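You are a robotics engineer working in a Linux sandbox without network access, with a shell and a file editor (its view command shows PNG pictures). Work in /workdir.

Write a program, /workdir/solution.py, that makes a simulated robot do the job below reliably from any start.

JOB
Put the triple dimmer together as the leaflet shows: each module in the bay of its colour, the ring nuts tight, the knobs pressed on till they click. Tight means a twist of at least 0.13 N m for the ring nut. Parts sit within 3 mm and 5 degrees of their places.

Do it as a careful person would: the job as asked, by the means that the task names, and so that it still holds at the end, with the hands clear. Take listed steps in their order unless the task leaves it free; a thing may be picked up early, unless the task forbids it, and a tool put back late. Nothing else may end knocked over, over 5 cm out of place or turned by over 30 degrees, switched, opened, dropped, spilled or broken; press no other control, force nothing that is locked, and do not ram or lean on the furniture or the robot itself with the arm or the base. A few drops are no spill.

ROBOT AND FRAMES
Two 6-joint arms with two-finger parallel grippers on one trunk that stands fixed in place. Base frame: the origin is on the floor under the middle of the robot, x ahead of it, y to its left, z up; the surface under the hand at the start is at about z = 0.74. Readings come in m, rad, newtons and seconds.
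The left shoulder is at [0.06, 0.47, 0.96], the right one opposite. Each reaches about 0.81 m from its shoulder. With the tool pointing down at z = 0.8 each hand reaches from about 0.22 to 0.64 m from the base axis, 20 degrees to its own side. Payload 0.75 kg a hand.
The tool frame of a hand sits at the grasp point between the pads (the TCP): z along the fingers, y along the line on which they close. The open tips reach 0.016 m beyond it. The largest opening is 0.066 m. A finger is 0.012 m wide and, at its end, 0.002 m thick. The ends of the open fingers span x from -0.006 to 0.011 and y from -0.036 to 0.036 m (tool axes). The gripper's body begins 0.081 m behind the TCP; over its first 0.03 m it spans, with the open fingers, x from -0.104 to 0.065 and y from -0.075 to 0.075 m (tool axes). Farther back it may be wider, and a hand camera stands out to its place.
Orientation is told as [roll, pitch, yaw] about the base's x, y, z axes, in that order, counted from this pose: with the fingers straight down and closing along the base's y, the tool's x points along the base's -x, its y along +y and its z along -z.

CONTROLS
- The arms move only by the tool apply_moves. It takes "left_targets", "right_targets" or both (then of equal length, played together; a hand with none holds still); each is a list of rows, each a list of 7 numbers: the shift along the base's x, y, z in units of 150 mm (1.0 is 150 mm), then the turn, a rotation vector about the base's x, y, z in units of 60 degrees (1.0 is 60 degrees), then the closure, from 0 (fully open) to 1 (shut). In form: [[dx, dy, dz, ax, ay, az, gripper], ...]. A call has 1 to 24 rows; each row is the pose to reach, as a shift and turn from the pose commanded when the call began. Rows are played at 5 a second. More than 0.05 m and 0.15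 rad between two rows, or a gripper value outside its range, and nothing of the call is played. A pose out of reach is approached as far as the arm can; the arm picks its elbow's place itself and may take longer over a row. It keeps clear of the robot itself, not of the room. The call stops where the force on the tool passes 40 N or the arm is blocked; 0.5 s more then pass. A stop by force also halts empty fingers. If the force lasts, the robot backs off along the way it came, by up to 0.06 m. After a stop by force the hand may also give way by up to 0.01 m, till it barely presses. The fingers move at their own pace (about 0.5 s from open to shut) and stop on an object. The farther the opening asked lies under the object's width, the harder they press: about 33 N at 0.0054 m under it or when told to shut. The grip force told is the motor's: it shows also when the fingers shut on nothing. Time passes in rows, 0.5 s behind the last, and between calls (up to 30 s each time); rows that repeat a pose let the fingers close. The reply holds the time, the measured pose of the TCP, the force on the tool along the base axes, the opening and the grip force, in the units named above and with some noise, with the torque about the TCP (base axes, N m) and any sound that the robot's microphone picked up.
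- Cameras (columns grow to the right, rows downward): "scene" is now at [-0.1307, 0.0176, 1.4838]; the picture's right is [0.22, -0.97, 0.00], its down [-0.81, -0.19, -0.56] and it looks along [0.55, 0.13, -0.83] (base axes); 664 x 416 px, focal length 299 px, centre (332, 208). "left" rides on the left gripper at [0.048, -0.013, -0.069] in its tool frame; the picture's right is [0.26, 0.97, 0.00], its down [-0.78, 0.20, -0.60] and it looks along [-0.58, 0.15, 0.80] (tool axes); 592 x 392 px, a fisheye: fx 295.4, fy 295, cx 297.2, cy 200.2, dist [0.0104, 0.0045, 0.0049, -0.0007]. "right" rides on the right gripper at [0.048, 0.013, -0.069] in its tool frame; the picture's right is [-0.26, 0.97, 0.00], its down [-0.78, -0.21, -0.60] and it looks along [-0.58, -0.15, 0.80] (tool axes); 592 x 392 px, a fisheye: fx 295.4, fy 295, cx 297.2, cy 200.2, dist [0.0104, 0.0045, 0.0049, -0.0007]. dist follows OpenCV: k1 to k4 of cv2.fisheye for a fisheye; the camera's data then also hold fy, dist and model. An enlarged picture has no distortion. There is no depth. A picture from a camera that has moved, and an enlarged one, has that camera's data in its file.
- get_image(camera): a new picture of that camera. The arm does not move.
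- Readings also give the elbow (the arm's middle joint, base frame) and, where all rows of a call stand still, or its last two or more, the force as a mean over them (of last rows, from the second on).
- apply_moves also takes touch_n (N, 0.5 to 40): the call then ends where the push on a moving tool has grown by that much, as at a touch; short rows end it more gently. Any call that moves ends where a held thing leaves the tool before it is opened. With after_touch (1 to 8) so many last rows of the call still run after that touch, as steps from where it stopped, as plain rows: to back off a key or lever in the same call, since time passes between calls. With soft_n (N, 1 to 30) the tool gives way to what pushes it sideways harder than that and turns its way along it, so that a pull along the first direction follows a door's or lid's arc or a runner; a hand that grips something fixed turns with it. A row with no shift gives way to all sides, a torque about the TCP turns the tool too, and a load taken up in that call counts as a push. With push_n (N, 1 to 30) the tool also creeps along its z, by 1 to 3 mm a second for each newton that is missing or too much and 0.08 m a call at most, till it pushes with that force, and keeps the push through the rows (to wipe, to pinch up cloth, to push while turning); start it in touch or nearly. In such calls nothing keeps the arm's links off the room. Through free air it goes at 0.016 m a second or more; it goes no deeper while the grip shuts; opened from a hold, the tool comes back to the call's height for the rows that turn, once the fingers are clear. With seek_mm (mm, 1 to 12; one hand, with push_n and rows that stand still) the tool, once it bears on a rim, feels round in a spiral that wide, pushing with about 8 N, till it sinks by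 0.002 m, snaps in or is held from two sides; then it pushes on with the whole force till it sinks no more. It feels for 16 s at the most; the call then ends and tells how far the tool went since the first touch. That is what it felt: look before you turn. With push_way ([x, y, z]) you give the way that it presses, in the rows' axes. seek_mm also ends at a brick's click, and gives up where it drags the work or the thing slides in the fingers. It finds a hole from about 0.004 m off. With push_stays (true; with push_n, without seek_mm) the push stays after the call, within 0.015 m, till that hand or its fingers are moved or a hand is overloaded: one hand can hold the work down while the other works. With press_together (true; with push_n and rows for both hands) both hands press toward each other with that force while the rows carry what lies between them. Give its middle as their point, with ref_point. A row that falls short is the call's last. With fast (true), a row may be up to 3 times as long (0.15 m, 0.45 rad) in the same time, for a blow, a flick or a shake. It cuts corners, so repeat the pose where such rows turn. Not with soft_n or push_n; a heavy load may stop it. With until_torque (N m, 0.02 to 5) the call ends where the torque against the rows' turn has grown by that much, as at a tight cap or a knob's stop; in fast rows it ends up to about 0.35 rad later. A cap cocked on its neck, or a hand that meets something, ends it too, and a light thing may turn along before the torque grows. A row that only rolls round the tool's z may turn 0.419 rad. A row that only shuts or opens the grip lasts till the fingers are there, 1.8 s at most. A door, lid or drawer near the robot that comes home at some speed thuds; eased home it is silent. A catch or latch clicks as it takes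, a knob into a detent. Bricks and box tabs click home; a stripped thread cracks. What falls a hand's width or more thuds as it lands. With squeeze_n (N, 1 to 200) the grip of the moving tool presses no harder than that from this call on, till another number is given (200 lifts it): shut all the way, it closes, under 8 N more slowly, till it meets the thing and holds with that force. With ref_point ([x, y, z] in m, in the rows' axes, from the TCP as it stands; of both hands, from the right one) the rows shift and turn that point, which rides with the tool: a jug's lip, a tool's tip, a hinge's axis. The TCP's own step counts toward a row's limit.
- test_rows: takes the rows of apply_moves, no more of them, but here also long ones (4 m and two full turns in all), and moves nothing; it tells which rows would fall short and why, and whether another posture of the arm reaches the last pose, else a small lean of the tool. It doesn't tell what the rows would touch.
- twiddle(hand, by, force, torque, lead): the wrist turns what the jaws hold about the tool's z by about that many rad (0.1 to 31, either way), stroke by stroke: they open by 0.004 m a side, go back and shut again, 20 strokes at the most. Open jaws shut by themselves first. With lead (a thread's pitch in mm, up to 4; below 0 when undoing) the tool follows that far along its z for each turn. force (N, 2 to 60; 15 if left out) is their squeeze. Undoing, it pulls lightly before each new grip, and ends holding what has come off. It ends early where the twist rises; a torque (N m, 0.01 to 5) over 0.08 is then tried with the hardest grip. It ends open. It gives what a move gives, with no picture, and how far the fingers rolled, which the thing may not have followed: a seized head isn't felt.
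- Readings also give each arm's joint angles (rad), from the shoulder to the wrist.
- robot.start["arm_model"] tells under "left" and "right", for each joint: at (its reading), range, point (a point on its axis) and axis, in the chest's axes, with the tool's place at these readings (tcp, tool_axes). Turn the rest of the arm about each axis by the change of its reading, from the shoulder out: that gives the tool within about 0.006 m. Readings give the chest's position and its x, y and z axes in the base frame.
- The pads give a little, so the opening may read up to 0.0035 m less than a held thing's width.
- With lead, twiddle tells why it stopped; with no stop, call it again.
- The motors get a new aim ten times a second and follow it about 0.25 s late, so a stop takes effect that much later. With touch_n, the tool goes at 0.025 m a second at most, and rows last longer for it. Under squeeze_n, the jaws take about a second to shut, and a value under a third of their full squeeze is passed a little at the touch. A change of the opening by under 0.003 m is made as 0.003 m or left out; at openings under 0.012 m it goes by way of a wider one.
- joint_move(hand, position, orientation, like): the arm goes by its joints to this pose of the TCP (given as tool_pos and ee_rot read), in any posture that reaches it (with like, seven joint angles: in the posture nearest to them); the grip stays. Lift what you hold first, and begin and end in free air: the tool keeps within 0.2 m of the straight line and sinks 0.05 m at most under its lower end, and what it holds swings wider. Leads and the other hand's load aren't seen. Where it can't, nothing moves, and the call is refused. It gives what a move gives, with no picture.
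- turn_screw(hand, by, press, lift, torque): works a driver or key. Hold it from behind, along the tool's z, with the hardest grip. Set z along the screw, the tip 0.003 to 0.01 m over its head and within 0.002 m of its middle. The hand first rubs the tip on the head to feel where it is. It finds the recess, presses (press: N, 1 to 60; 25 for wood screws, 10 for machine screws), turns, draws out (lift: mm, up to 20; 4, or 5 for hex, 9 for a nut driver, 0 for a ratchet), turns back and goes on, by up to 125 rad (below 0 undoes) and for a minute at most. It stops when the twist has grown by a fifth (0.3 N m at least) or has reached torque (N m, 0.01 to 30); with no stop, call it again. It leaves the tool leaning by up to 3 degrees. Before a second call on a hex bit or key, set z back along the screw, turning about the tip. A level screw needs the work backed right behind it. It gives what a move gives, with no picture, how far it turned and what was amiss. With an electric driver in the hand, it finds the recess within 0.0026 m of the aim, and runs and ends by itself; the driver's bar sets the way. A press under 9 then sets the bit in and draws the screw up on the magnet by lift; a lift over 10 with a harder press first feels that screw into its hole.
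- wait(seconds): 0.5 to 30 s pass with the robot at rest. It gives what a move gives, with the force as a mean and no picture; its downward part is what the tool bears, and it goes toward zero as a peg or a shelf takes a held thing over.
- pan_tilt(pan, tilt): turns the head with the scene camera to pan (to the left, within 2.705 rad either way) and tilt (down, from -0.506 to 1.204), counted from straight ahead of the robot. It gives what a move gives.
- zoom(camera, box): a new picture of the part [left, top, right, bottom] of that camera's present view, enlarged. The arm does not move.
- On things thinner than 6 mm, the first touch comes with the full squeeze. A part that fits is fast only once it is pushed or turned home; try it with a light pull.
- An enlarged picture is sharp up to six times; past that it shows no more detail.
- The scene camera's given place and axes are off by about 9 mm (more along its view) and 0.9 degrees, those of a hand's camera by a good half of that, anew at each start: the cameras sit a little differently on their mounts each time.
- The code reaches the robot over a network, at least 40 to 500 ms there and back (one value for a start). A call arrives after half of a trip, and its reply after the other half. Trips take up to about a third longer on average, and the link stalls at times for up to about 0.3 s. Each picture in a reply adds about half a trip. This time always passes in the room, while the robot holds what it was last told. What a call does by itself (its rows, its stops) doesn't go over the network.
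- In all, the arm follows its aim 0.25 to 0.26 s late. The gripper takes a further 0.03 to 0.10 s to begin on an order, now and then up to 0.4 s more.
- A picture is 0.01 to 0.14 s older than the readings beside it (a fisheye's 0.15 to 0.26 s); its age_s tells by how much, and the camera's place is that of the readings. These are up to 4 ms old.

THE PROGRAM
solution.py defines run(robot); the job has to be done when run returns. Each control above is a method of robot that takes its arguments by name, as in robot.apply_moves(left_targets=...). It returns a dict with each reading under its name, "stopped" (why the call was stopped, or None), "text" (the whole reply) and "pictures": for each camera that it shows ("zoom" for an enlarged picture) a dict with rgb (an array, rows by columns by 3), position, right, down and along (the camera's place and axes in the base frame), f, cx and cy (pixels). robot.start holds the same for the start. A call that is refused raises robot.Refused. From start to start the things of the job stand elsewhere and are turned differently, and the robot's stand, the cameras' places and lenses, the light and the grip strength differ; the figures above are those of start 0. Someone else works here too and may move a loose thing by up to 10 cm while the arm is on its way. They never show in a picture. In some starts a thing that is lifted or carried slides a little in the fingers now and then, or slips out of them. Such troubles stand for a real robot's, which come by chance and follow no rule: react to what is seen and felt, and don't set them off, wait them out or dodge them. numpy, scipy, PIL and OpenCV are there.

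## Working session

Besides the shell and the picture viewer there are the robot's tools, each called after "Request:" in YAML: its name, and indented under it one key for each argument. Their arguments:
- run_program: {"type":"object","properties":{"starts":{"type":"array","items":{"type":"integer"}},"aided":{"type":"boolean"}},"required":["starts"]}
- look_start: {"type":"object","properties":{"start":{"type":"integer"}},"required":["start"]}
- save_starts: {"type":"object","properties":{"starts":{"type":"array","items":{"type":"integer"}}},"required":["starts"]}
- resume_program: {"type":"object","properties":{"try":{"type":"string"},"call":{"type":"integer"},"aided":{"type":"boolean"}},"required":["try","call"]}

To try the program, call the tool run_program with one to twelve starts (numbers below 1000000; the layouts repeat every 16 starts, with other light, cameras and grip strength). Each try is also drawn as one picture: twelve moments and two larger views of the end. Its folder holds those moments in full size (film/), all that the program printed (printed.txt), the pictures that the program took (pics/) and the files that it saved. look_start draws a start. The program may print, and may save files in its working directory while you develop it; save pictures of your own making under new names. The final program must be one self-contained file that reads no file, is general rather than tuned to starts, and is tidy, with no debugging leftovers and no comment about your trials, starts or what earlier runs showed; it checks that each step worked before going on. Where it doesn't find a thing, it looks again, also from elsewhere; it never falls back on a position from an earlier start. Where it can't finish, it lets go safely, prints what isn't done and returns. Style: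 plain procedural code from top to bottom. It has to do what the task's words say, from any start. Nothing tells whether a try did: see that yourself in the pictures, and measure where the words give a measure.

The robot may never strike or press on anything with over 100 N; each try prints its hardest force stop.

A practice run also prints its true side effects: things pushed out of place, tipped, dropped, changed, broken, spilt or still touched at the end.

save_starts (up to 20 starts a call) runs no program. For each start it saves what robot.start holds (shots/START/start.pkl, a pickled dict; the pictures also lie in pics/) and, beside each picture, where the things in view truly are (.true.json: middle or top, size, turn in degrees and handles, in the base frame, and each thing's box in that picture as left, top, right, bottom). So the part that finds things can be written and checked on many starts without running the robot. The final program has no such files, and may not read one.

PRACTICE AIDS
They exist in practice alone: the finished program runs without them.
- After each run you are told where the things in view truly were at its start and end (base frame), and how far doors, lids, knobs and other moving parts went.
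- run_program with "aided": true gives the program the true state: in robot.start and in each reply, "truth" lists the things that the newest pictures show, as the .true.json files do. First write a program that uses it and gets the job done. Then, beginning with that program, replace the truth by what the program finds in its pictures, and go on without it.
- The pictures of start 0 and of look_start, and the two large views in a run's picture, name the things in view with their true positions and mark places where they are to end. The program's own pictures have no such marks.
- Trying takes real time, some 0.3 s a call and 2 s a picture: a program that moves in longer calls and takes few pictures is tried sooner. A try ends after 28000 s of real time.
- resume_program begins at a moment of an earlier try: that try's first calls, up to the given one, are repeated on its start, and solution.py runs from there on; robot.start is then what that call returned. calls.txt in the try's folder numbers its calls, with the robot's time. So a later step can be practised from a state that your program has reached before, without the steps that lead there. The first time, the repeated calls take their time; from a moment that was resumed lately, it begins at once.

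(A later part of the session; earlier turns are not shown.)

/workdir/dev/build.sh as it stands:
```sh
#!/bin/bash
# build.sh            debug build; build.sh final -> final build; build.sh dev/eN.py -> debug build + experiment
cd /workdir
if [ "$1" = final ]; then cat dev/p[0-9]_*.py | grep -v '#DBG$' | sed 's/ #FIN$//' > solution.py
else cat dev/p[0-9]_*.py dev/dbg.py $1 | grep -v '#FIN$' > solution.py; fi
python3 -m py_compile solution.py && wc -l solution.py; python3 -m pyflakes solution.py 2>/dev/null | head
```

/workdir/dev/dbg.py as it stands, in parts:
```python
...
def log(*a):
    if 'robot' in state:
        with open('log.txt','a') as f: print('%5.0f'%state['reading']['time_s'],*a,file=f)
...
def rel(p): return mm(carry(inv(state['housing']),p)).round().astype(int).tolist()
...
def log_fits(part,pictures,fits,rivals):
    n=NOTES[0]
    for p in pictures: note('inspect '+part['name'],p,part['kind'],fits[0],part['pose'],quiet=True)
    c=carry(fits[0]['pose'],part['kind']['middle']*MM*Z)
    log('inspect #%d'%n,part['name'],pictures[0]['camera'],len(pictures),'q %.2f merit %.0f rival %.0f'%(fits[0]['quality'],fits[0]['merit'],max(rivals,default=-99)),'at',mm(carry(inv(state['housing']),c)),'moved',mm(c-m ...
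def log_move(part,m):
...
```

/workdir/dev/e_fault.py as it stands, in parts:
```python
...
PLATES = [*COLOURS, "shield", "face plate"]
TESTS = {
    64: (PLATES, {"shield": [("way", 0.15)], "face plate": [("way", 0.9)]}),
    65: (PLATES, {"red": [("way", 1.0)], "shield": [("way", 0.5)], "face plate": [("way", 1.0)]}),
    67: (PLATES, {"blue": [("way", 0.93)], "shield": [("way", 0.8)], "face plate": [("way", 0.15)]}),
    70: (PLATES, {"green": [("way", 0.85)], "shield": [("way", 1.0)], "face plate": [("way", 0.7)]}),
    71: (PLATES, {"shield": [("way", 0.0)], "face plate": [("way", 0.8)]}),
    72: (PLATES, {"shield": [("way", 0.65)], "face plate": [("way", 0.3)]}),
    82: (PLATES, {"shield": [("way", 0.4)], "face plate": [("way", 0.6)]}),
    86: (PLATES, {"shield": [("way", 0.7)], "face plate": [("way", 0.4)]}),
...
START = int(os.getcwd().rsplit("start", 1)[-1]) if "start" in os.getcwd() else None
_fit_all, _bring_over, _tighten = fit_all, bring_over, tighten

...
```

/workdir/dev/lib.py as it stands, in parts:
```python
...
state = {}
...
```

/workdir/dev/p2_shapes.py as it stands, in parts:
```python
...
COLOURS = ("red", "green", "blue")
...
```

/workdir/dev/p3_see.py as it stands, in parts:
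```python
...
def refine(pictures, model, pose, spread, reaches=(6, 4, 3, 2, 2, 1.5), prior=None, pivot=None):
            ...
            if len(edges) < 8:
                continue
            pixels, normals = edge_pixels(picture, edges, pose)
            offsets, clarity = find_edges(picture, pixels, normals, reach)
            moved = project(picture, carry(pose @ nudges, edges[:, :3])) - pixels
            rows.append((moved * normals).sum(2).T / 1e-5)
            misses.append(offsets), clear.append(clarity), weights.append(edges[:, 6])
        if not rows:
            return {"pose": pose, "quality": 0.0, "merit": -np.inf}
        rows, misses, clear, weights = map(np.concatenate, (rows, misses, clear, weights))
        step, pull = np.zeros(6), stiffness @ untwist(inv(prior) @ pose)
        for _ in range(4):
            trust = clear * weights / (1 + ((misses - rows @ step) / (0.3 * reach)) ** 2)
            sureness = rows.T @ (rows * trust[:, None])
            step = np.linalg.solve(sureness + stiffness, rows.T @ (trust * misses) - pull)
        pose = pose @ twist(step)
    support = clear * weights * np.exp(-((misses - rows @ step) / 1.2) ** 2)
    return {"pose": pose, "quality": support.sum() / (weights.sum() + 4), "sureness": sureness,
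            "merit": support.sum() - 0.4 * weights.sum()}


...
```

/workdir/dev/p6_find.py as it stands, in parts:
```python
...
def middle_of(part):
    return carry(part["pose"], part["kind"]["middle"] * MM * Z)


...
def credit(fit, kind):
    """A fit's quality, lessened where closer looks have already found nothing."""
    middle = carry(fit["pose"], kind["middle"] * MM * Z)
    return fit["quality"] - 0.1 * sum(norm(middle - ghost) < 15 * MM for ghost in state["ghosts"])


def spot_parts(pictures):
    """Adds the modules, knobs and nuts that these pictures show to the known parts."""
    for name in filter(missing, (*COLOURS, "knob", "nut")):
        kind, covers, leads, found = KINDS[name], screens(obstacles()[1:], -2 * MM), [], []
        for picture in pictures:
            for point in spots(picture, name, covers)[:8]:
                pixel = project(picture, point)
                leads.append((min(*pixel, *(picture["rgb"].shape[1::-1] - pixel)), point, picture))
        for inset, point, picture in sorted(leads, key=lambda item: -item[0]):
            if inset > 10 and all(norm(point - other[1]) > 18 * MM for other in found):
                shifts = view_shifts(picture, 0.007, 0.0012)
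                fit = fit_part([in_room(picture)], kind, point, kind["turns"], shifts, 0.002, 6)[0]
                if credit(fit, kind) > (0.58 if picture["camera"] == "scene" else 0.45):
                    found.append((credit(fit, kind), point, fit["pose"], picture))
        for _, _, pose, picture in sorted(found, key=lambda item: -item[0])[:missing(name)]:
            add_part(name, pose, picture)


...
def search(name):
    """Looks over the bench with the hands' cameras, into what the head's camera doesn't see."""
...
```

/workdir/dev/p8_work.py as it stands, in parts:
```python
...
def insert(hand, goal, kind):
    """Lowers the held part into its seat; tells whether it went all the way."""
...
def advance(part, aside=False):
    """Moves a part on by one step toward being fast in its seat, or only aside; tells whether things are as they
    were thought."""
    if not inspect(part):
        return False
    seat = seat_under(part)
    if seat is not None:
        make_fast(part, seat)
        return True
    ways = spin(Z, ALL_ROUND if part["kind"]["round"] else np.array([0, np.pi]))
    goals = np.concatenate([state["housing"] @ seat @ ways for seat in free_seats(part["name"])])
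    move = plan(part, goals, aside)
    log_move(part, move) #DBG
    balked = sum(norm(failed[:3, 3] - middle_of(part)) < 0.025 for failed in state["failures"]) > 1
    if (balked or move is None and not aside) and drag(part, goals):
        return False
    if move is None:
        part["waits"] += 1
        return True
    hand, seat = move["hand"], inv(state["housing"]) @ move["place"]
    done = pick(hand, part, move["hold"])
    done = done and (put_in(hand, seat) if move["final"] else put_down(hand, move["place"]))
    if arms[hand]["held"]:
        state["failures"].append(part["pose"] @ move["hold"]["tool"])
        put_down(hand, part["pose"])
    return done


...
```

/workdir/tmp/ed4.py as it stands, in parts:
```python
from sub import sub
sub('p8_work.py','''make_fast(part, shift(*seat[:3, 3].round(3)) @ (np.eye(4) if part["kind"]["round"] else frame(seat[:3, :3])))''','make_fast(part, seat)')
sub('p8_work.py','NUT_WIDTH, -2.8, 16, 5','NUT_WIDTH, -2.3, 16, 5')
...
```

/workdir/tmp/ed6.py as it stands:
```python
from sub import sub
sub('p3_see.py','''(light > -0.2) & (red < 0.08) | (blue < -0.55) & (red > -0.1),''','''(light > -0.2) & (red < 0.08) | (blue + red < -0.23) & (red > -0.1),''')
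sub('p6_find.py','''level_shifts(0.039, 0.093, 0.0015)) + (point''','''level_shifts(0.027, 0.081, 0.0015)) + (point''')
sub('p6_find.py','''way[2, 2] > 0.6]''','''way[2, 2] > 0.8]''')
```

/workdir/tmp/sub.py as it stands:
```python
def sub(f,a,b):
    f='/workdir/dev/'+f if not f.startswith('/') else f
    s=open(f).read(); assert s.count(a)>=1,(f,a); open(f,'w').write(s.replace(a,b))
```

View /workdir/tmp/m.png

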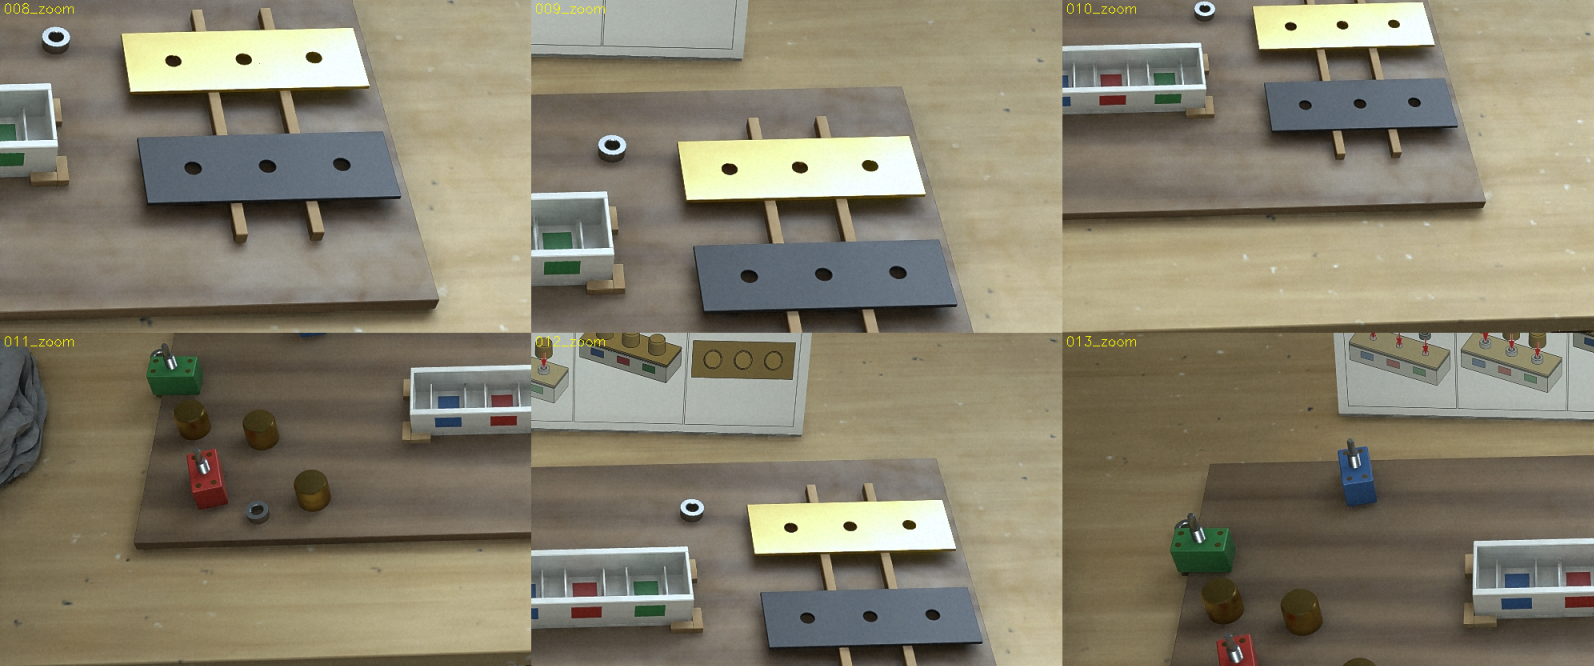

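```bash
cd /workdir && python3 - <<'EOF'
import sys; sys.path.insert(0,'/workdir/tmp')
from sub import sub
sub('p8_work.py','''        part["waits"] += 1
        return True
''','''        part["waits"] += 1
        if part["waits"] > 3:
            state["ghosts"].append(middle_of(part))
        return part["waits"] <= 3
''')
sub('p3_see.py','''            return {"pose": pose, "quality": 0.0, "merit": -np.inf}''','''            return {"pose": pose, "quality": 0.0, "merit": -np.inf, "shown": 0.0}''')
sub('p3_see.py','''            "merit": support.sum() - 0.4 * weights.sum()}''','''            "merit": support.sum() - 0.4 * weights.sum(),
            "shown": weights.sum() / model["edges"][:, 6].sum() / len(pictures)}''')
sub('dbg.py',"""'q %.2f merit %.0f rival %.0f'%(fits[0]['quality'],""","""'shown %.2f'%fits[0]['shown'],'q %.2f merit %.0f rival %.0f'%(fits[0]['quality'],""")
sub('p6_find.py','''                    found.append((credit(fit, kind), point, fit["pose"], picture))
''','''                    found.append((credit(fit, kind), point, fit["pose"], picture))
                    log("    lead", name, rel(point), "q %.2f shown %.2f" % (fit["quality"], fit["shown"])) #DBG
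''')
s=open('dev/e_fault.py').read()
a=s.index('TESTS = {'); b=s.index('START = ')
s=s[:a]+'''TESTS = {
    67: (COLOURS, {"blue": [("way", 0.93)]}),
    70: (COLOURS, {"green": [("way", 0.85)], "red": [("way", 0.9)]}),
    74: (COLOURS, {"green": [("way", 0.9)], "red": [("way", 0.8)], "blue": [("way", 0.85)]}),
    71: (PLATES, {"shield": [("way", 0.0)], "face plate": [("way", 0.8)]}),
    88: (PLATES, {"shield": [("way", 0.3)], "face plate": [("way", 0.8)]}),
}
'''+s[b:]
head,rest=s.split('_fit_all, _bring_over, _tighten =')
rest='_fit_all, _bring_over, _tighten ='+rest
s=head+'if START in TESTS:\n'+''.join('    '+l if l.strip() else l for l in rest.splitlines(True))
open('dev/e_fault.py','w').write(s)
EOF
dev/build.sh dev/e_fault.py 2>/dev/null; rm -rf tmp/dev_bak_033; cp -r dev tmp/dev_bak_033
```

```text
1968 solution.py
```

Request:
run_program:
  starts: [1000,1016,1032,1012,1013,1014,1015,67,70,74,71,88]
  aided: true

```text
start 1000: the program ran to its end; ended at 2312 s after 1174 calls; force stops 0; side effects: none; picture: runs/033_start1000/film.png
truly, at the start (base frame, m): blue dimmer module middle [0.655, 0.156, 0.778], turned 100.0 degrees; red dimmer module middle [0.447, 0.231, 0.778], turned -76.0 degrees; green dimmer module middle [0.572, 0.276, 0.778], turned 178.0 degrees; insulating shield middle [0.495, -0.255, 0.762], turned -90.0 degrees; brass face plate middle [0.595, -0.255, 0.762], turned -90.0 degrees; ring nut middle [0.416, 0.186, 0.756], turned 73.0 degrees; ring nut middle [0.616, 0.301, 0.744], turned -20.0 degrees; ring nut middle [0.626, -0.125, 0.756], turned 73.0 degrees; brass knob middle [0.518, 0.254, 0.764], turned -65.0 degrees; brass knob middle [0.504, 0.19, 0.764], turned 69.0 degrees; brass knob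 middle [0.433, 0.139, 0.764], turned -69.0 degrees; dimmer housing middle [0.53, -0.03, 0.767], turned -90.0 degrees; dimmer board middle [0.54, -0.03, 0.75], turned -90.0 degrees; grey t-shirt middle [0.502, 0.498, 0.781], its own corners (two of the hem, then the upper outer ends) [[0.634, 0.497, 0.743], [0.487, 0.474, 0.742], [0.599, 0.603, 0.741], [0.587, 0.432, 0.741]], the middle of its top edge [0.373, 0.523, 0.747], 13% lying open
truly, at the end (base frame, m): blue dimmer module middle [0.529, 0.02, 0.783], turned 90.0 degrees; red dimmer module middle [0.53, -0.03, 0.783], turned 89.0 degrees; green dimmer module middle [0.529, -0.08, 0.783], turned 90.0 degrees; insulating shield middle [0.529, -0.03, 0.783], turned -90.0 degrees; brass face plate middle [0.529, -0.03, 0.786], turned -90.0 degrees; ring nut middle [0.53, -0.03, 0.792], turned 124.0 degrees; ring nut middle [0.529, 0.02, 0.792], turned 171.0 degrees; brass knob middle [0.53, -0.03, 0.801], turned -164.0 degrees; brass knob middle [0.529, 0.02, 0.801], turned -4.0 degrees; brass knob middle [0.529, -0.08, 0.801], turned -63.0 degrees; grey t-shirt middle [0.502, 0.498, 0.781], its own corners (two of the hem, then the upper outer ends) [[0.634, 0.497, 0.743], [0.487, 0.474, 0.742], [0.599, 0.603, 0.741], [0.587, 0.432, 0.741]], the middle of its top edge [0.373, 0.523, 0.747], 13% lying open
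The dimmer is put together.

start 1016: the program ran to its end; ended at 2181 s after 1065 calls; force stops 0; side effects: none; picture: runs/033_start1016/film.png
truly, at the start (base frame, m): blue dimmer module middle [0.655, 0.156, 0.778], turned 100.0 degrees; red dimmer module middle [0.447, 0.231, 0.778], turned -76.0 degrees; green dimmer module middle [0.572, 0.276, 0.778], turned 178.0 degrees; insulating shield middle [0.495, -0.255, 0.762], turned -90.0 degrees; brass face plate middle [0.595, -0.255, 0.762], turned -90.0 degrees; ring nut middle [0.416, 0.186, 0.756], turned 73.0 degrees; ring nut middle [0.616, 0.301, 0.744], turned -21.0 degrees; ring nut middle [0.626, -0.125, 0.756], turned 73.0 degrees; brass knob middle [0.518, 0.254, 0.764], turned -65.0 degrees; brass knob middle [0.504, 0.19, 0.764], turned 69.0 degrees; brass knob middle [0.433, 0.139, 0.764], turned -69.0 degrees; grey t-shirt middle [0.503, 0.498, 0.781], its own corners (two of the hem, then the upper outer ends) [[0.634, 0.497, 0.743], [0.487, 0.474, 0.742], [0.6, 0.602, 0.741], [0.588, 0.431, 0.741]], the middle of its top edge [0.373, 0.523, 0.747], 13% lying open; dimmer housing middle [0.53, -0.03, 0.767], turned -90.0 degrees; dimmer board middle [0.54, -0.03, 0.75], turned -90.0 degrees
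truly, at the end (base frame, m): blue dimmer module middle [0.529, 0.019, 0.783], turned 90.0 degrees; red dimmer module middle [0.53, -0.03, 0.783], turned 89.0 degrees; green dimmer module middle [0.53, -0.08, 0.783], turned 90.0 degrees; insulating shield middle [0.529, -0.03, 0.783], turned -89.0 degrees; brass face plate middle [0.529, -0.031, 0.786], turned -90.0 degrees; ring nut middle [0.53, -0.03, 0.792], turned 117.0 degrees; ring nut middle [0.529, 0.019, 0.792], turned 91.0 degrees; brass knob middle [0.53, -0.03, 0.801], turned -165.0 degrees; brass knob middle [0.529, 0.019, 0.801], turned 114.0 degrees; brass knob middle [0.53, -0.08, 0.801], turned -68.0 degrees; grey t-shirt middle [0.503, 0.498, 0.781], its own corners (two of the hem, then the upper outer ends) [[0.634, 0.497, 0.743], [0.487, 0.474, 0.742], [0.6, 0.602, 0.741], [0.588, 0.431, 0.741]], the middle of its top edge [0.373, 0.523, 0.747], 13% lying open
The dimmer is put together.

start 1032: the program ran to its end; ended at 2313 s after 1034 calls; force stops 0; side effects: none; picture: runs/033_start1032/film.png
truly, at the start (base frame, m): blue dimmer module middle [0.655, 0.156, 0.778], turned 100.0 degrees; red dimmer module middle [0.447, 0.231, 0.778], turned -76.0 degrees; green dimmer module middle [0.572, 0.276, 0.778], turned 178.0 degrees; insulating shield middle [0.495, -0.255, 0.762], turned -90.0 degrees; brass face plate middle [0.595, -0.255, 0.762], turned -90.0 degrees; ring nut middle [0.416, 0.186, 0.756], turned 73.0 degrees; ring nut middle [0.626, -0.125, 0.756], turned 73.0 degrees; brass knob middle [0.518, 0.254, 0.764], turned -65.0 degrees; brass knob middle [0.504, 0.19, 0.764], turned 69.0 degrees; brass knob middle [0.433, 0.139, 0.764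], turned -69.0 degrees; dimmer housing middle [0.53, -0.03, 0.767], turned -90.0 degrees; dimmer board middle [0.54, -0.03, 0.75], turned -90.0 degrees
truly, at the end (base frame, m): blue dimmer module middle [0.529, 0.019, 0.783], turned 90.0 degrees; red dimmer module middle [0.529, -0.03, 0.783], turned 90.0 degrees; green dimmer module middle [0.529, -0.081, 0.783], turned 90.0 degrees; insulating shield middle [0.528, -0.031, 0.783], turned -90.0 degrees; brass face plate middle [0.528, -0.031, 0.786], turned -90.0 degrees; ring nut middle [0.529, -0.03, 0.792], turned 133.0 degrees; brass knob middle [0.529, -0.03, 0.801], turned -155.0 degrees; brass knob middle [0.529, 0.019, 0.801], turned 116.0 degrees; brass knob middle [0.529, -0.081, 0.801], turned -68.0 degrees; grey t-shirt middle [0.502, 0.498, 0.781], its own corners (two of the hem, then the upper outer ends) [[0.634, 0.497, 0.743], [0.487, 0.474, 0.742], [0.599, 0.603, 0.741], [0.587, 0.432, 0.741]], the middle of its top edge [0.373, 0.523, 0.747], 13% lying open
The dimmer is put together.

start 1012: the program ran to its end; ended at 1638 s after 799 calls; force stops 0; side effects: none; picture: runs/033_start1012/film.png
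truly, at the start (base frame, m): blue dimmer module middle [0.368, 0.137, 0.778], turned 69.0 degrees; red dimmer module middle [0.462, 0.12, 0.778], turned -17.0 degrees; green dimmer module middle [0.544, 0.268, 0.778], turned -77.0 degrees; insulating shield middle [0.395, -0.255, 0.762], turned -90.0 degrees; brass face plate middle [0.495, -0.255, 0.762], turned -90.0 degrees; ring nut middle [0.458, 0.284, 0.756], turned -102.0 degrees; ring nut middle [0.464, 0.216, 0.756], turned -164.0 degrees; ring nut middle [0.309, 0.299, 0.75], turned 165.0 degrees; brass knob middle [0.312, 0.235, 0.764], turned -81.0 degrees; brass knob middle [0.305, 0.141, 0.764], turned 95.0 degrees; brass knob middle [0.526, 0.036, 0.764], turned -149.0 degrees; grey t-shirt middle [0.403, 0.498, 0.781], its own corners (two of the hem, then the upper outer ends) [[0.534, 0.497, 0.743], [0.387, 0.474, 0.742], [0.5, 0.602, 0.741], [0.488, 0.431, 0.741]], the middle of its top edge [0.273, 0.523, 0.747], 13% lying open; dimmer housing middle [0.43, -0.03, 0.767], turned -90.0 degrees; dimmer board middle [0.44, -0.03, 0.75], turned -90.0 degrees
truly, at the end (base frame, m): blue dimmer module middle [0.429, 0.021, 0.783], turned 90.0 degrees; red dimmer module middle [0.429, -0.029, 0.783], turned -90.0 degrees; green dimmer module middle [0.429, -0.079, 0.783], turned -91.0 degrees; insulating shield middle [0.429, -0.03, 0.783], turned 90.0 degrees; brass face plate middle [0.429, -0.03, 0.786], turned -90.0 degrees; ring nut middle [0.429, -0.029, 0.792], turned 174.0 degrees; ring nut middle [0.429, 0.021, 0.792], turned -94.0 degrees; ring nut middle [0.429, -0.079, 0.792], turned 34.0 degrees; brass knob middle [0.429, -0.079, 0.801], turned -5.0 degrees; brass knob middle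 [0.429, -0.029, 0.801], turned -87.0 degrees; brass knob middle [0.429, 0.021, 0.801], turned -149.0 degrees; grey t-shirt middle [0.403, 0.498, 0.781], its own corners (two of the hem, then the upper outer ends) [[0.534, 0.497, 0.743], [0.387, 0.474, 0.742], [0.5, 0.602, 0.741], [0.488, 0.431, 0.741]], the middle of its top edge [0.273, 0.523, 0.747], 13% lying open
The dimmer is put together.

start 1013: the program ran to its end; ended at 1743 s after 868 calls; force stops 0; side effects: none; picture: runs/033_start1013/film.png
truly, at the start (base frame, m): blue dimmer module middle [0.313, 0.186, 0.778], turned -63.0 degrees; red dimmer module middle [0.554, -0.067, 0.778], turned -9.0 degrees; green dimmer module middle [0.575, 0.252, 0.778], turned -19.0 degrees; insulating shield middle [0.395, -0.255, 0.762], turned -90.0 degrees; brass face plate middle [0.495, -0.255, 0.762], turned -90.0 degrees; ring nut middle [0.479, 0.154, 0.756], turned -46.0 degrees; ring nut middle [0.551, 0.149, 0.756], turned 77.0 degrees; brass knob middle [0.436, 0.173, 0.764], turned -93.0 degrees; brass knob middle [0.566, 0.004, 0.764], turned 5.0 degrees; brass knob middle [0.264, 0.117, 0.754], turned 89.0 degrees; dimmer housing middle [0.43, -0.03, 0.767], turned -90.0 degrees; dimmer board middle [0.44, -0.03, 0.75], turned -90.0 degrees; grey t-shirt middle [0.402, 0.498, 0.781], its own corners (two of the hem, then the upper outer ends) [[0.534, 0.497, 0.743], [0.387, 0.474, 0.742], [0.499, 0.603, 0.741], [0.487, 0.432, 0.741]], the middle of its top edge [0.273, 0.523, 0.747], 13% lying open; leaflet middle [0.724, -0.105, 0.873], turned -90.0 degrees
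truly, at the end (base frame, m): blue dimmer module middle [0.429, 0.02, 0.783], turned 89.0 degrees; red dimmer module middle [0.429, -0.03, 0.783], turned 90.0 degrees; green dimmer module middle [0.429, -0.08, 0.783], turned -91.0 degrees; insulating shield middle [0.429, -0.03, 0.783], turned -90.0 degrees; brass face plate middle [0.429, -0.03, 0.786], turned -90.0 degrees; brass knob middle [0.429, 0.02, 0.801], turned -94.0 degrees; brass knob middle [0.429, -0.03, 0.801], turned -25.0 degrees; brass knob middle [0.429, -0.08, 0.801], turned -90.0 degrees; grey t-shirt middle [0.402, 0.498, 0.781], its own corners (two of the hem, then the upper outer ends) [[0.534, 0.497, 0.743], [0.387, 0.474, 0.742], [0.499, 0.603, 0.741], [0.487, 0.432, 0.741]], the middle of its top edge [0.273, 0.523, 0.747], 13% lying open
The dimmer is put together.

start 1014: the program ran to its end; ended at 2185 s after 1040 calls; force stops 0; side effects: none; picture: runs/033_start1014/film.png
truly, at the start (base frame, m): blue dimmer module middle [0.644, 0.201, 0.778], turned 178.0 degrees; red dimmer module middle [0.676, 0.064, 0.778], turned -174.0 degrees; green dimmer module middle [0.581, 0.388, 0.753], turned 2.0 degrees; insulating shield middle [0.495, -0.205, 0.762], turned -90.0 degrees; brass face plate middle [0.595, -0.205, 0.762], turned -90.0 degrees; ring nut middle [0.58, 0.19, 0.756], turned 156.0 degrees; ring nut middle [0.512, 0.2, 0.756], turned 172.0 degrees; brass knob middle [0.362, 0.236, 0.754], turned -86.0 degrees; brass knob middle [0.581, 0.266, 0.764], turned 4.0 degrees; brass knob middle [0.512, 0.159, 0.764], turned 175.0 degrees; dimmer housing middle [0.53, 0.02, 0.767], turned -90.0 degrees; dimmer board middle [0.54, 0.02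, 0.75], turned -90.0 degrees; grey t-shirt middle [0.503, 0.548, 0.781], its own corners (two of the hem, then the upper outer ends) [[0.634, 0.547, 0.743], [0.487, 0.524, 0.742], [0.6, 0.652, 0.741], [0.588, 0.481, 0.741]], the middle of its top edge [0.373, 0.573, 0.747], 13% lying open
truly, at the end (base frame, m): blue dimmer module middle [0.53, 0.069, 0.783], turned 89.0 degrees; green dimmer module middle [0.53, -0.031, 0.783], turned 89.0 degrees; insulating shield middle [0.529, 0.02, 0.783], turned -90.0 degrees; brass face plate middle [0.529, 0.02, 0.786], turned -90.0 degrees; ring nut middle [0.53, -0.031, 0.792], turned 44.0 degrees; ring nut middle [0.53, 0.069, 0.792], turned -109.0 degrees; brass knob middle [0.53, -0.031, 0.801], turned 22.0 degrees; brass knob middle [0.529, 0.019, 0.801], turned -73.0 degrees; brass knob middle [0.53, 0.069, 0.801], turned -141.0 degrees; grey t-shirt middle [0.503, 0.548, 0.781], its own corners (two of the hem, then the upper outer ends) [[0.634, 0.547, 0.743], [0.487, 0.524, 0.742], [0.6, 0.652, 0.741], [0.588, 0.481, 0.741]], the middle of its top edge [0.373, 0.573, 0.747], 13% lying open; primer spray can middle [0.055, 0.788, 0.987], turned -16.0 degrees; lid middle [0.055, 0.788, 1.07], turned -16.0 degrees
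The dimmer is put together.

start 1015: the program ran to its end; ended at 2162 s after 948 calls; force stops 0; side effects: none; picture: runs/033_start1015/film.png
truly, at the start (base frame, m): blue dimmer module middle [0.505, 0.029, 0.778], turned 64.0 degrees; red dimmer module middle [0.421, 0.091, 0.778], turned -102.0 degrees; green dimmer module middle [0.313, 0.129, 0.778], turned 48.0 degrees; insulating shield middle [0.395, -0.255, 0.762], turned -90.0 degrees; brass face plate middle [0.495, -0.255, 0.762], turned -90.0 degrees; ring nut middle [0.367, 0.253, 0.756], turned -164.0 degrees; ring nut middle [0.327, 0.216, 0.756], turned 160.0 degrees; ring nut middle [0.487, 0.075, 0.756], turned 108.0 degrees; brass knob middle [0.508, 0.196, 0.764], turned 75.0 degrees; brass knob middle [0.517, -0.05, 0.764], turned -58.0 degrees; brass knob middle [0.56, 0.09, 0.764], turned -82.0 degrees; dimmer housing middle [0.43, -0.03, 0.767], turned -90.0 degrees; dimmer board middle [0.44, -0.03, 0.75], turned -90.0 degrees; grey t-shirt middle [0.403, 0.498, 0.781], its own corners (two of the hem, then the upper outer ends) [[0.534, 0.497, 0.743], [0.387, 0.474, 0.742], [0.5, 0.602, 0.741], [0.488, 0.431, 0.741]], the middle of its top edge [0.273, 0.523, 0.747], 13% lying open
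truly, at the end (base frame, m): blue dimmer module middle [0.429, 0.02, 0.783], turned 90.0 degrees; red dimmer module middle [0.429, -0.03, 0.783], turned -90.0 degrees; green dimmer module middle [0.429, -0.08, 0.783], turned 90.0 degrees; insulating shield middle [0.429, -0.03, 0.783], turned 90.0 degrees; brass face plate middle [0.429, -0.03, 0.786], turned 90.0 degrees; ring nut middle [0.429, -0.03, 0.792], turned -50.0 degrees; ring nut middle [0.429, -0.08, 0.792], turned 71.0 degrees; ring nut middle [0.429, 0.02, 0.792], turned 127.0 degrees; brass knob middle [0.429, 0.02, 0.801], turned 60.0 degrees; brass knob middle [0.429, -0.08, 0.801], turned -63.0 degrees; brass knob middle [0.429, -0.03, 0.801], turned -112.0 degrees; grey t-shirt middle [0.403, 0.498, 0.781], its own corners (two of the hem, then the upper outer ends) [[0.534, 0.497, 0.743], [0.387, 0.474, 0.742], [0.5, 0.602, 0.741], [0.488, 0.431, 0.741]], the middle of its top edge [0.273, 0.523, 0.747], 13% lying open
The dimmer is put together.

start 67: the program ran to its end; ended at 615 s after 270 calls; force stops 0; side effects: none; picture: runs/033_start67/film.png
truly, at the start (base frame, m): blue dimmer module middle [0.308, 0.093, 0.778], turned 31.0 degrees; red dimmer module middle [0.462, 0.087, 0.778], turned -86.0 degrees; green dimmer module middle [0.514, 0.332, 0.753], turned -178.0 degrees; insulating shield middle [0.395, -0.255, 0.762], turned -90.0 degrees; brass face plate middle [0.495, -0.255, 0.762], turned -90.0 degrees; ring nut middle [0.574, 0.234, 0.756], turned -170.0 degrees; ring nut middle [0.578, 0.013, 0.756], turned -163.0 degrees; ring nut middle [0.573, 0.115, 0.756], turned 95.0 degrees; brass knob middle [0.549, 0.074, 0.764], turned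 -174.0 degrees; brass knob middle [0.309, 0.354, 0.752], turned -41.0 degrees; brass knob middle [0.545, 0.159, 0.764], turned -92.0 degrees; dimmer housing middle [0.43, -0.03, 0.767], turned -90.0 degrees; dimmer board middle [0.44, -0.03, 0.75], turned -90.0 degrees; grey t-shirt middle [0.403, 0.498, 0.781], its own corners (two of the hem, then the upper outer ends) [[0.534, 0.497, 0.743], [0.387, 0.474, 0.742], [0.5, 0.602, 0.741], [0.488, 0.431, 0.741]], the middle of its top edge [0.273, 0.523, 0.747], 13% lying open
truly, at the end (base frame, m): blue dimmer module middle [0.43, 0.019, 0.782], turned 90.0 degrees; red dimmer module middle [0.43, -0.031, 0.782], turned -90.0 degrees; green dimmer module middle [0.43, -0.08, 0.782], turned -90.0 degrees; insulating shield middle [0.395, -0.255, 0.762], turned -90.0 degrees; brass face plate middle [0.495, -0.255, 0.762], turned -90.0 degrees; ring nut middle [0.574, 0.234, 0.756], turned -170.0 degrees; ring nut middle [0.578, 0.013, 0.756], turned -163.0 degrees; ring nut middle [0.573, 0.115, 0.756], turned 95.0 degrees; brass knob middle [0.549, 0.074, 0.764], turned -174.0 degrees; brass knob middle [0.309, 0.354, 0.752], turned -41.0 degrees; brass knob middle [0.545, 0.159, 0.764], turned -92.0 degrees; grey t-shirt middle [0.403, 0.498, 0.781], its own corners (two of the hem, then the upper outer ends) [[0.534, 0.497, 0.743], [0.387, 0.474, 0.742], [0.5, 0.602, 0.741], [0.488, 0.431, 0.741]], the middle of its top edge [0.273, 0.523, 0.747], 13% lying open
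The dimmer is put together.

start 70: the program ran to its end; ended at 1698 s after 644 calls; force stops 0; side effects: none; picture: runs/033_start70/film.png
truly, at the start (base frame, m): blue dimmer module middle [0.644, 0.201, 0.778], turned 178.0 degrees; red dimmer module middle [0.676, 0.064, 0.778], turned -174.0 degrees; green dimmer module middle [0.581, 0.388, 0.753], turned 2.0 degrees; insulating shield middle [0.495, -0.205, 0.762], turned -90.0 degrees; brass face plate middle [0.595, -0.205, 0.762], turned -90.0 degrees; ring nut middle [0.58, 0.19, 0.756], turned 156.0 degrees; ring nut middle [0.512, 0.2, 0.756], turned 172.0 degrees; brass knob middle [0.362, 0.236, 0.754], turned -86.0 degrees; brass knob middle [0.581, 0.266, 0.764], turned 4.0 degrees; brass knob middle [0.512, 0.159, 0.764], turned 175.0 degrees; grey t-shirt middle [0.503, 0.548, 0.781], its own corners (two of the hem, then the upper outer ends) [[0.634, 0.547, 0.743], [0.487, 0.524, 0.742], [0.6, 0.652, 0.741], [0.588, 0.481, 0.741]], the middle of its top edge [0.373, 0.573, 0.747], 13% lying open; dimmer housing middle [0.53, 0.02, 0.767], turned -90.0 degrees; dimmer board middle [0.54, 0.02, 0.75], turned -90.0 degrees
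truly, at the end (base frame, m): blue dimmer module middle [0.53, 0.07, 0.782], turned 90.0 degrees; red dimmer module middle [0.546, 0.021, 0.785], turned -90.0 degrees; green dimmer module middle [0.531, -0.029, 0.782], turned 90.0 degrees; insulating shield middle [0.495, -0.205, 0.762], turned -90.0 degrees; brass face plate middle [0.595, -0.205, 0.762], turned -90.0 degrees; ring nut middle [0.58, 0.19, 0.756], turned 157.0 degrees; ring nut middle [0.512, 0.2, 0.756], turned 172.0 degrees; ring nut middle [0.589, 0.139, 0.756], turned 102.0 degrees; brass knob middle [0.362, 0.236, 0.754], turned -86.0 degrees; brass knob middle [0.581, 0.266, 0.764], turned 4.0 degrees; brass knob middle [0.512, 0.159, 0.764], turned 175.0 degrees; grey t-shirt middle [0.503, 0.548, 0.781], its own corners (two of the hem, then the upper outer ends) [[0.634, 0.547, 0.743], [0.487, 0.524, 0.742], [0.6, 0.652, 0.741], [0.588, 0.481, 0.741]], the middle of its top edge [0.373, 0.573, 0.747], 13% lying open; primer spray can middle [0.055, 0.788, 0.987], turned -16.0 degrees

start 74: the program ran to its end; ended at 1119 s after 465 calls; force stops 0; side effects: none; picture: runs/033_start74/film.png
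truly, at the start (base frame, m): blue dimmer module middle [0.497, -0.082, 0.778], turned 41.0 degrees; red dimmer module middle [0.473, 0.116, 0.778], turned 178.0 degrees; green dimmer module middle [0.302, 0.177, 0.778], turned -5.0 degrees; insulating shield middle [0.395, -0.255, 0.762], turned -90.0 degrees; brass face plate middle [0.495, -0.255, 0.762], turned -90.0 degrees; ring nut middle [0.487, 0.297, 0.75], turned 117.0 degrees; ring nut middle [0.436, 0.232, 0.756], turned -107.0 degrees; ring nut middle [0.368, 0.207, 0.756], turned -79.0 degrees; brass knob middle [0.61, 0.031, 0.754], turned 94.0 degrees; brass knob middle [0.548, 0.086, 0.764], turned -26.0 degrees; brass knob middle [0.384, 0.13, 0.764], turned -134.0 degrees; dimmer housing middle [0.43, -0.03, 0.767], turned -90.0 degrees; dimmer board middle [0.44, -0.03, 0.75], turned -90.0 degrees; grey t-shirt middle [0.403, 0.498, 0.781], its own corners (two of the hem, then the upper outer ends) [[0.534, 0.497, 0.743], [0.387, 0.474, 0.742], [0.5, 0.602, 0.741], [0.488, 0.431, 0.741]], the middle of its top edge [0.273, 0.523, 0.747], 13% lying open
truly, at the end (base frame, m): blue dimmer module middle [0.43, 0.019, 0.782], turned -90.0 degrees; red dimmer module middle [0.431, -0.031, 0.782], turned 90.0 degrees; green dimmer module middle [0.431, -0.08, 0.782], turned 90.0 degrees; insulating shield middle [0.395, -0.255, 0.762], turned -90.0 degrees; brass face plate middle [0.495, -0.255, 0.762], turned -90.0 degrees; ring nut middle [0.487, 0.297, 0.75], turned 117.0 degrees; ring nut middle [0.436, 0.232, 0.756], turned -107.0 degrees; ring nut middle [0.368, 0.207, 0.756], turned -79.0 degrees; brass knob middle [0.61, 0.031, 0.754], turned 94.0 degrees; brass knob middle [0.548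, 0.086, 0.764], turned -25.0 degrees; brass knob middle [0.384, 0.13, 0.764], turned -134.0 degrees; grey t-shirt middle [0.403, 0.498, 0.781], its own corners (two of the hem, then the upper outer ends) [[0.534, 0.497, 0.743], [0.387, 0.474, 0.742], [0.5, 0.602, 0.741], [0.488, 0.431, 0.741]], the middle of its top edge [0.273, 0.523, 0.747], 13% lying open
The dimmer is put together.

start 71: the program ran to its end; ended at 706 s after 366 calls; force stops 0; side effects: none; picture: runs/033_start71/film.png
truly, at the start (base frame, m): blue dimmer module middle [0.505, 0.029, 0.778], turned 64.0 degrees; red dimmer module middle [0.421, 0.091, 0.778], turned -102.0 degrees; green dimmer module middle [0.313, 0.129, 0.778], turned 48.0 degrees; insulating shield middle [0.395, -0.255, 0.762], turned -90.0 degrees; brass face plate middle [0.495, -0.255, 0.762], turned -90.0 degrees; ring nut middle [0.367, 0.253, 0.756], turned -164.0 degrees; ring nut middle [0.327, 0.216, 0.756], turned 160.0 degrees; ring nut middle [0.487, 0.075, 0.756], turned 108.0 degrees; brass knob middle [0.508, 0.196, 0.764], turned 75.0 degrees; brass knob middle [0.517, -0.05, 0.764], turned -58.0 degrees; brass knob middle [0.56, 0.09, 0.764], turned -82.0 degrees; dimmer housing middle [0.43, -0.03, 0.767], turned -90.0 degrees; dimmer board middle [0.44, -0.03, 0.75], turned -90.0 degrees; grey t-shirt middle [0.403, 0.498, 0.781], its own corners (two of the hem, then the upper outer ends) [[0.534, 0.497, 0.743], [0.387, 0.474, 0.742], [0.5, 0.602, 0.741], [0.488, 0.431, 0.741]], the middle of its top edge [0.273, 0.523, 0.747], 13% lying open
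truly, at the end (base frame, m): blue dimmer module middle [0.429, 0.019, 0.782], turned 90.0 degrees; red dimmer module middle [0.429, -0.031, 0.782], turned -90.0 degrees; green dimmer module middle [0.429, -0.081, 0.782], turned 90.0 degrees; insulating shield middle [0.428, -0.03, 0.783], turned 90.0 degrees; brass face plate middle [0.43, -0.03, 0.786], turned -90.0 degrees; ring nut middle [0.367, 0.253, 0.756], turned -164.0 degrees; ring nut middle [0.327, 0.216, 0.756], turned 160.0 degrees; ring nut middle [0.487, 0.075, 0.756], turned 109.0 degrees; brass knob middle [0.508, 0.196, 0.764], turned 75.0 degrees; brass knob middle [0.54, -0.049, 0.764], turned -48.0 degrees; brass knob middle [0.56, 0.09, 0.764], turned -82.0 degrees; grey t-shirt middle [0.403, 0.498, 0.781], its own corners (two of the hem, then the upper outer ends) [[0.534, 0.497, 0.743], [0.387, 0.474, 0.742], [0.5, 0.602, 0.741], [0.488, 0.431, 0.741]], the middle of its top edge [0.273, 0.523, 0.747], 13% lying open
The dimmer is put together.

start 88: the program ran to its end; ended at 742 s after 360 calls; force stops 0; side effects: none; picture: runs/033_start88/film.png
truly, at the start (base frame, m): blue dimmer module middle [0.655, 0.156, 0.778], turned 100.0 degrees; red dimmer module middle [0.447, 0.231, 0.778], turned -76.0 degrees; green dimmer module middle [0.572, 0.276, 0.778], turned 178.0 degrees; insulating shield middle [0.495, -0.255, 0.762], turned -90.0 degrees; brass face plate middle [0.595, -0.255, 0.762], turned -90.0 degrees; ring nut middle [0.416, 0.186, 0.756], turned 73.0 degrees; ring nut middle [0.616, 0.301, 0.744], turned -20.0 degrees; ring nut middle [0.626, -0.125, 0.756], turned 73.0 degrees; brass knob middle [0.518, 0.254, 0.764], turned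 -65.0 degrees; brass knob middle [0.504, 0.19, 0.764], turned 69.0 degrees; brass knob middle [0.433, 0.139, 0.764], turned -69.0 degrees; grey t-shirt middle [0.502, 0.498, 0.781], its own corners (two of the hem, then the upper outer ends) [[0.634, 0.497, 0.743], [0.487, 0.474, 0.742], [0.599, 0.603, 0.741], [0.587, 0.432, 0.741]], the middle of its top edge [0.373, 0.523, 0.747], 13% lying open; dimmer housing middle [0.53, -0.03, 0.767], turned -90.0 degrees; dimmer board middle [0.54, -0.03, 0.75], turned -90.0 degrees
truly, at the end (base frame, m): blue dimmer module middle [0.529, 0.021, 0.782], turned 90.0 degrees; red dimmer module middle [0.529, -0.029, 0.782], turned 90.0 degrees; green dimmer module middle [0.529, -0.079, 0.782], turned 90.0 degrees; insulating shield middle [0.529, -0.028, 0.783], turned -90.0 degrees; brass face plate middle [0.53, -0.028, 0.786], turned -90.0 degrees; ring nut middle [0.416, 0.186, 0.756], turned 73.0 degrees; ring nut middle [0.616, 0.301, 0.744], turned -20.0 degrees; ring nut middle [0.652, -0.159, 0.756], turned 135.0 degrees; brass knob middle [0.518, 0.254, 0.764], turned -65.0 degrees; brass knob middle [0.504, 0.19, 0.764], turned 69.0 degrees; brass knob middle [0.433, 0.139, 0.764], turned -69.0 degrees; grey t-shirt middle [0.502, 0.498, 0.781], its own corners (two of the hem, then the upper outer ends) [[0.634, 0.497, 0.743], [0.487, 0.474, 0.742], [0.599, 0.603, 0.741], [0.587, 0.432, 0.741]], the middle of its top edge [0.373, 0.523, 0.747], 13% lying open; primer spray can middle [0.055, 0.738, 0.987], turned -16.0 degrees
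The dimmer is put together.
```

```bash
cd /workdir; for s in 1000 1016 1032 1012 1013 1014 1015; do echo "== $s"; grep -h "DRAG\|NONE\|SETBACK\|held up\|STOP\|LATE\|LOST\|NOT FAST\|missed\|SAID" runs/033_start$s/log.txt | grep -v "snap" | cut -c1-100 | tr '\n' '|' ; echo; done; echo; grep -h "lead nut\|inspect.* nut\|PLAN nut" runs/033_start1000/log.txt | cut -c1-150; python3 - <<'EOF'
import glob,re,numpy as np
for pat in (r'lead (\w+) .* q ([\d.]+) shown ([\d.]+)', r'inspect #\d+ (.+?) (?:left|right) \d shown ([\d.]+) q ([\d.]+)'):
    rows={}
    for f in glob.glob('runs/033_*/log.txt'):
        for l in open(f):
            m=re.search(pat,l)
            if m: rows.setdefault(m[1],[]).append((float(m[3 if 'lead' in pat else 2]),f.split('/')[1][9:],l.split()[0]))
    for k,v in rows.items(): v.sort(); print(pat[:7],k,len(v),v[:6])
EOF
```

```text
== 1000
  463 STOP apply_moves stopped in row 14 (right hand): the held thing left the tool; the commanded p|  463   go_to missed right [-51.   30.3 -37.1] [ 0.2 -0.9 -0.2] ['stopped in row 14 (right hand): th|  465   LOST face plate 0.0|  469 SETBACK|  565 PLAN face plate NONE|  565 DRAG face plate right [46, -104, 34] [-111, -95, 16] lean 20.0|  590 SETBACK|  646 STOP apply_moves stopped in row 4 (right hand): the held thing left the tool; the commanded po|  647   LOST face plate 0.0|  650 SETBACK|  708 STOP apply_moves stopped in row 4 (right hand): the held thing left the tool; the commanded po|  708   go_to missed right [-70.7 -92.8 -47. ] [-62.5   5.7 107.8] ['stopped in row 4 (right hand): |  710   LOST face plate 0.0|  712 SETBACK|
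== 1016
  589 SETBACK|
== 1032

== 1012
  746 STOP apply_moves stopped in row 12 (left hand): the held thing left the tool; the commanded po|
== 1013

== 1014

== 1015
  466 STOP apply_moves stopped in row 16 (right hand): the held thing left the tool; the commanded p|  466   go_to missed right [ 29.1 -17.6 -10.6] [-0.2 -0.  -0.1] ['stopped in row 16 (right hand): th|  468   LOST face plate 0.0|  472 SETBACK|  563 PLAN face plate NONE|  563 DRAG face plate right [54, -107, 32] [-108, -100, 18] lean 5.0|  593 SETBACK|  617 PLAN face plate NONE|  617 DRAG face plate right [-23, -117, 20] [-108, -128, 18] lean 0.0|  639 SETBACK|  700   held up [1.4 1.1 8.1]|

    9     lead nut [98, -96, 6] q 0.84 shown 0.71
    9     lead nut [-114, 216, 6] q 0.85 shown 0.71
    9     lead nut [137, -234, 6] q 0.60 shown 0.79
  473     lead nut [100, -95, 6] q 0.85 shown 0.71
  473     lead nut [-117, 213, 6] q 0.85 shown 0.71
  473     lead nut [82, 331, -6] q 0.84 shown 0.67
  473     lead nut [34, -178, 6] q 0.66 shown 0.74
  473     lead nut [26, -140, 6] q 0.62 shown 0.89
  473     lead nut [100, -95, 6] q 0.85 shown 0.71
  473     lead nut [-117, 213, 6] q 0.86 shown 0.71
  473     lead nut [82, 331, -6] q 0.83 shown 0.67
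  473     lead nut [25, -140, 6] q 0.64 shown 0.83
  473     lead nut [33, -180, 6] q 0.67 shown 0.71
  599     lead nut [105, -126, 6] q 0.85 shown 0.70
  599     lead nut [-117, 213, 6] q 0.86 shown 0.71
  599     lead nut [82, 331, -6] q 0.84 shown 0.67
  658     lead nut [105, -126, 6] q 0.85 shown 0.70
  658     lead nut [-117, 213, 6] q 0.86 shown 0.71
  658     lead nut [82, 331, -6] q 0.84 shown 0.67
  721     lead nut [105, -126, 6] q 0.85 shown 0.70
  721     lead nut [-117, 213, 6] q 0.86 shown 0.71
  721     lead nut [82, 331, -6] q 0.85 shown 0.67
  804 inspect #116 nut right 2 shown 0.69 q 0.62 merit 34 rival -99 at [ 103.6 -125.     4.3] moved [ 0.5  0.5 -0. ] tilt 0.7
  804 PLAN nut right final w19 lean 25>25 cost 1.4 to [0, -50, 42] tilt 0
 1197 inspect #124 nut left 2 shown 0.64 q 0.49 merit 15 rival -19 at [ 81.4 330.2  -8. ] moved [ 0.4 -0.8  0.6] tilt 4.2
 1197 PLAN nut left STAGED w19 lean 5>5 cost 2.0 to [-100, 280, 0] tilt 0
 1245 inspect #129 nut left 2 shown 0.68 q 0.51 merit 18 rival -99 at [-100.4  279.3    3.4] moved [ 0.2 -0.3 -0.6] tilt 1.9
 1245 PLAN nut left final w19 lean 25>25 cost 1.3 to [0, 50, 42] tilt 0
 1665 inspect #137 nut left 2 shown 0.68 q 0.53 merit 21 rival -18 at [-110.6  218.6    3.2] moved [ 2.1 -0.2 -1.6] tilt 0.9
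 1665 PLAN nut left final w19 lean 35>35 cost 1.7 to [0, 0, 42] tilt 0
lead (\ red 13 [(0.89, '1015', '9'), (0.89, '71', '9'), (0.9, '1000', '9'), (0.9, '1032', '9'), (0.91, '1014', '9'), (0.91, '1016', '9')]
lead (\ green 15 [(0.59, '67', '290'), (0.59, '67', '9'), (0.61, '1014', '9'), (0.61, '70', '9'), (0.71, '70', '1373'), (0.9, '1012', '9')]
lead (\ blue 16 [(0.57, '74', '520'), (0.85, '1016', '9'), (0.87, '1015', '9'), (0.87, '74', '246'), (0.87, '74', '9'), (0.88, '71', '9')]
lead (\ knob 159 [(0.7, '71', '642'), (0.7, '74', '520'), (0.71, '1015', '530'), (0.73, '1000', '473'), (0.73, '1000', '599'), (0.73, '1000', '658')]
lead (\ nut 173 [(0.5, '70', '1373'), (0.5, '70', '1461'), (0.5, '70', '1678'), (0.57, '70', '1130'), (0.57, '70', '652'), (0.62, '1032', '274')]
inspect red 38 [(0.27, '70', '747'), (0.29, '70', '989'), (0.31, '70', '780'), (0.34, '70', '997'), (0.4, '70', '756'), (0.41, '70', '1225')]
inspect blue 21 [(0.44, '67', '317'), (0.45, '74', '555'), (0.47, '74', '546'), (0.53, '74', '608'), (0.68, '1015', '263'), (0.69, '1012', '232')]
inspect green 29 [(0.39, '67', '427'), (0.43, '70', '1398'), (0.43, '70', '1408'), (0.55, '70', '464'), (0.56, '70', '1300'), (0.57, '70', '1323')]
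inspect shield 11 [(0.75, '1013', '329'), (0.75, '1016', '489'), (0.76, '1014', '564'), (0.76, '71', '304'), (0.76, '88', '415'), (0.77, '1015', '379')]
inspect face plate 23 [(0.59, '1000', '622'), (0.62, '71', '606'), (0.62, '71', '664'), (0.66, '1015', '667'), (0.67, '1015', '617'), (0.72, '88', '630')]
inspect nut 26 [(0.64, '1000', '1197'), (0.66, '1032', '1051'), (0.67, '1013', '772'), (0.67, '1016', '1066'), (0.67, '1016', '1511'), (0.67, '1016', '579')]
inspect knob 31 [(0.56, '1014', '2066'), (0.63, '1015', '1994'), (0.65, '1016', '1969'), (0.68, '1012', '1586'), (0.68, '1015', '2002'), (0.68, '1016', '2022')]
```

```bash
cd /workdir && grep -h "INJECT\|DRAG\|dragged\|PLAN\|SETBACK\|held up\|STOP\|LATE\|inspect\|on housing\|LOST\|TRUTH" runs/033_start70/log.txt | cut -c1-170 | awk '/INJECT drop red/{f=1} f' | head -16
```

```text
  578 INJECT drop red 0.9 [-12, 0, 52]
  586   LOST red 0.0
  590 SETBACK
  597    #74 red on housing q 0.77 
  597 TRUTH blue [0, 50, 30] 91.0/0; red [16, 0, 33] -90.0/71; green [15, -65, 33] 90.0/78
  634 inspect #79 red left 2 shown 0.61 q 0.55 merit 42 rival 21 at [-0.2  0.4 48.1] moved [-12.1   0.   18.1] tilt 90.0
  634 PLAN red left final w10 lean 55>35 cost 3.1 to [0, 0, 3] tilt 0
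  644 SETBACK
  652    #85 red on housing q 0.77 
  652 TRUTH blue [0, 50, 30] 91.0/0; red [16, 0, 33] -90.0/71; green [15, -65, 33] 90.0/78
  689 inspect #90 red left 2 shown 0.59 q 0.51 merit 30 rival 21 at [ 0.1  0.5 48.1] moved [-11.4   0.3  17.9] tilt 90.4
  696 inspect #92 red left 3 shown 0.45 q 0.39 merit -3 rival -7 at [12.9  0.5 28.8] moved [ 1.4  0.3 -1.4] tilt 91.0
  696 SETBACK
  708    #98 red on housing q 0.75 
  708 TRUTH blue [0, 50, 30] 91.0/0; red [16, 0, 33] -90.0/71; green [15, -65, 33] 90.0/78
  747 inspect #103 red left 2 shown 0.27 q 0.48 merit 12 rival 2 at [ 0.7  1.1 50.1] moved [-11.2   0.8  20. ] tilt 89.1
```

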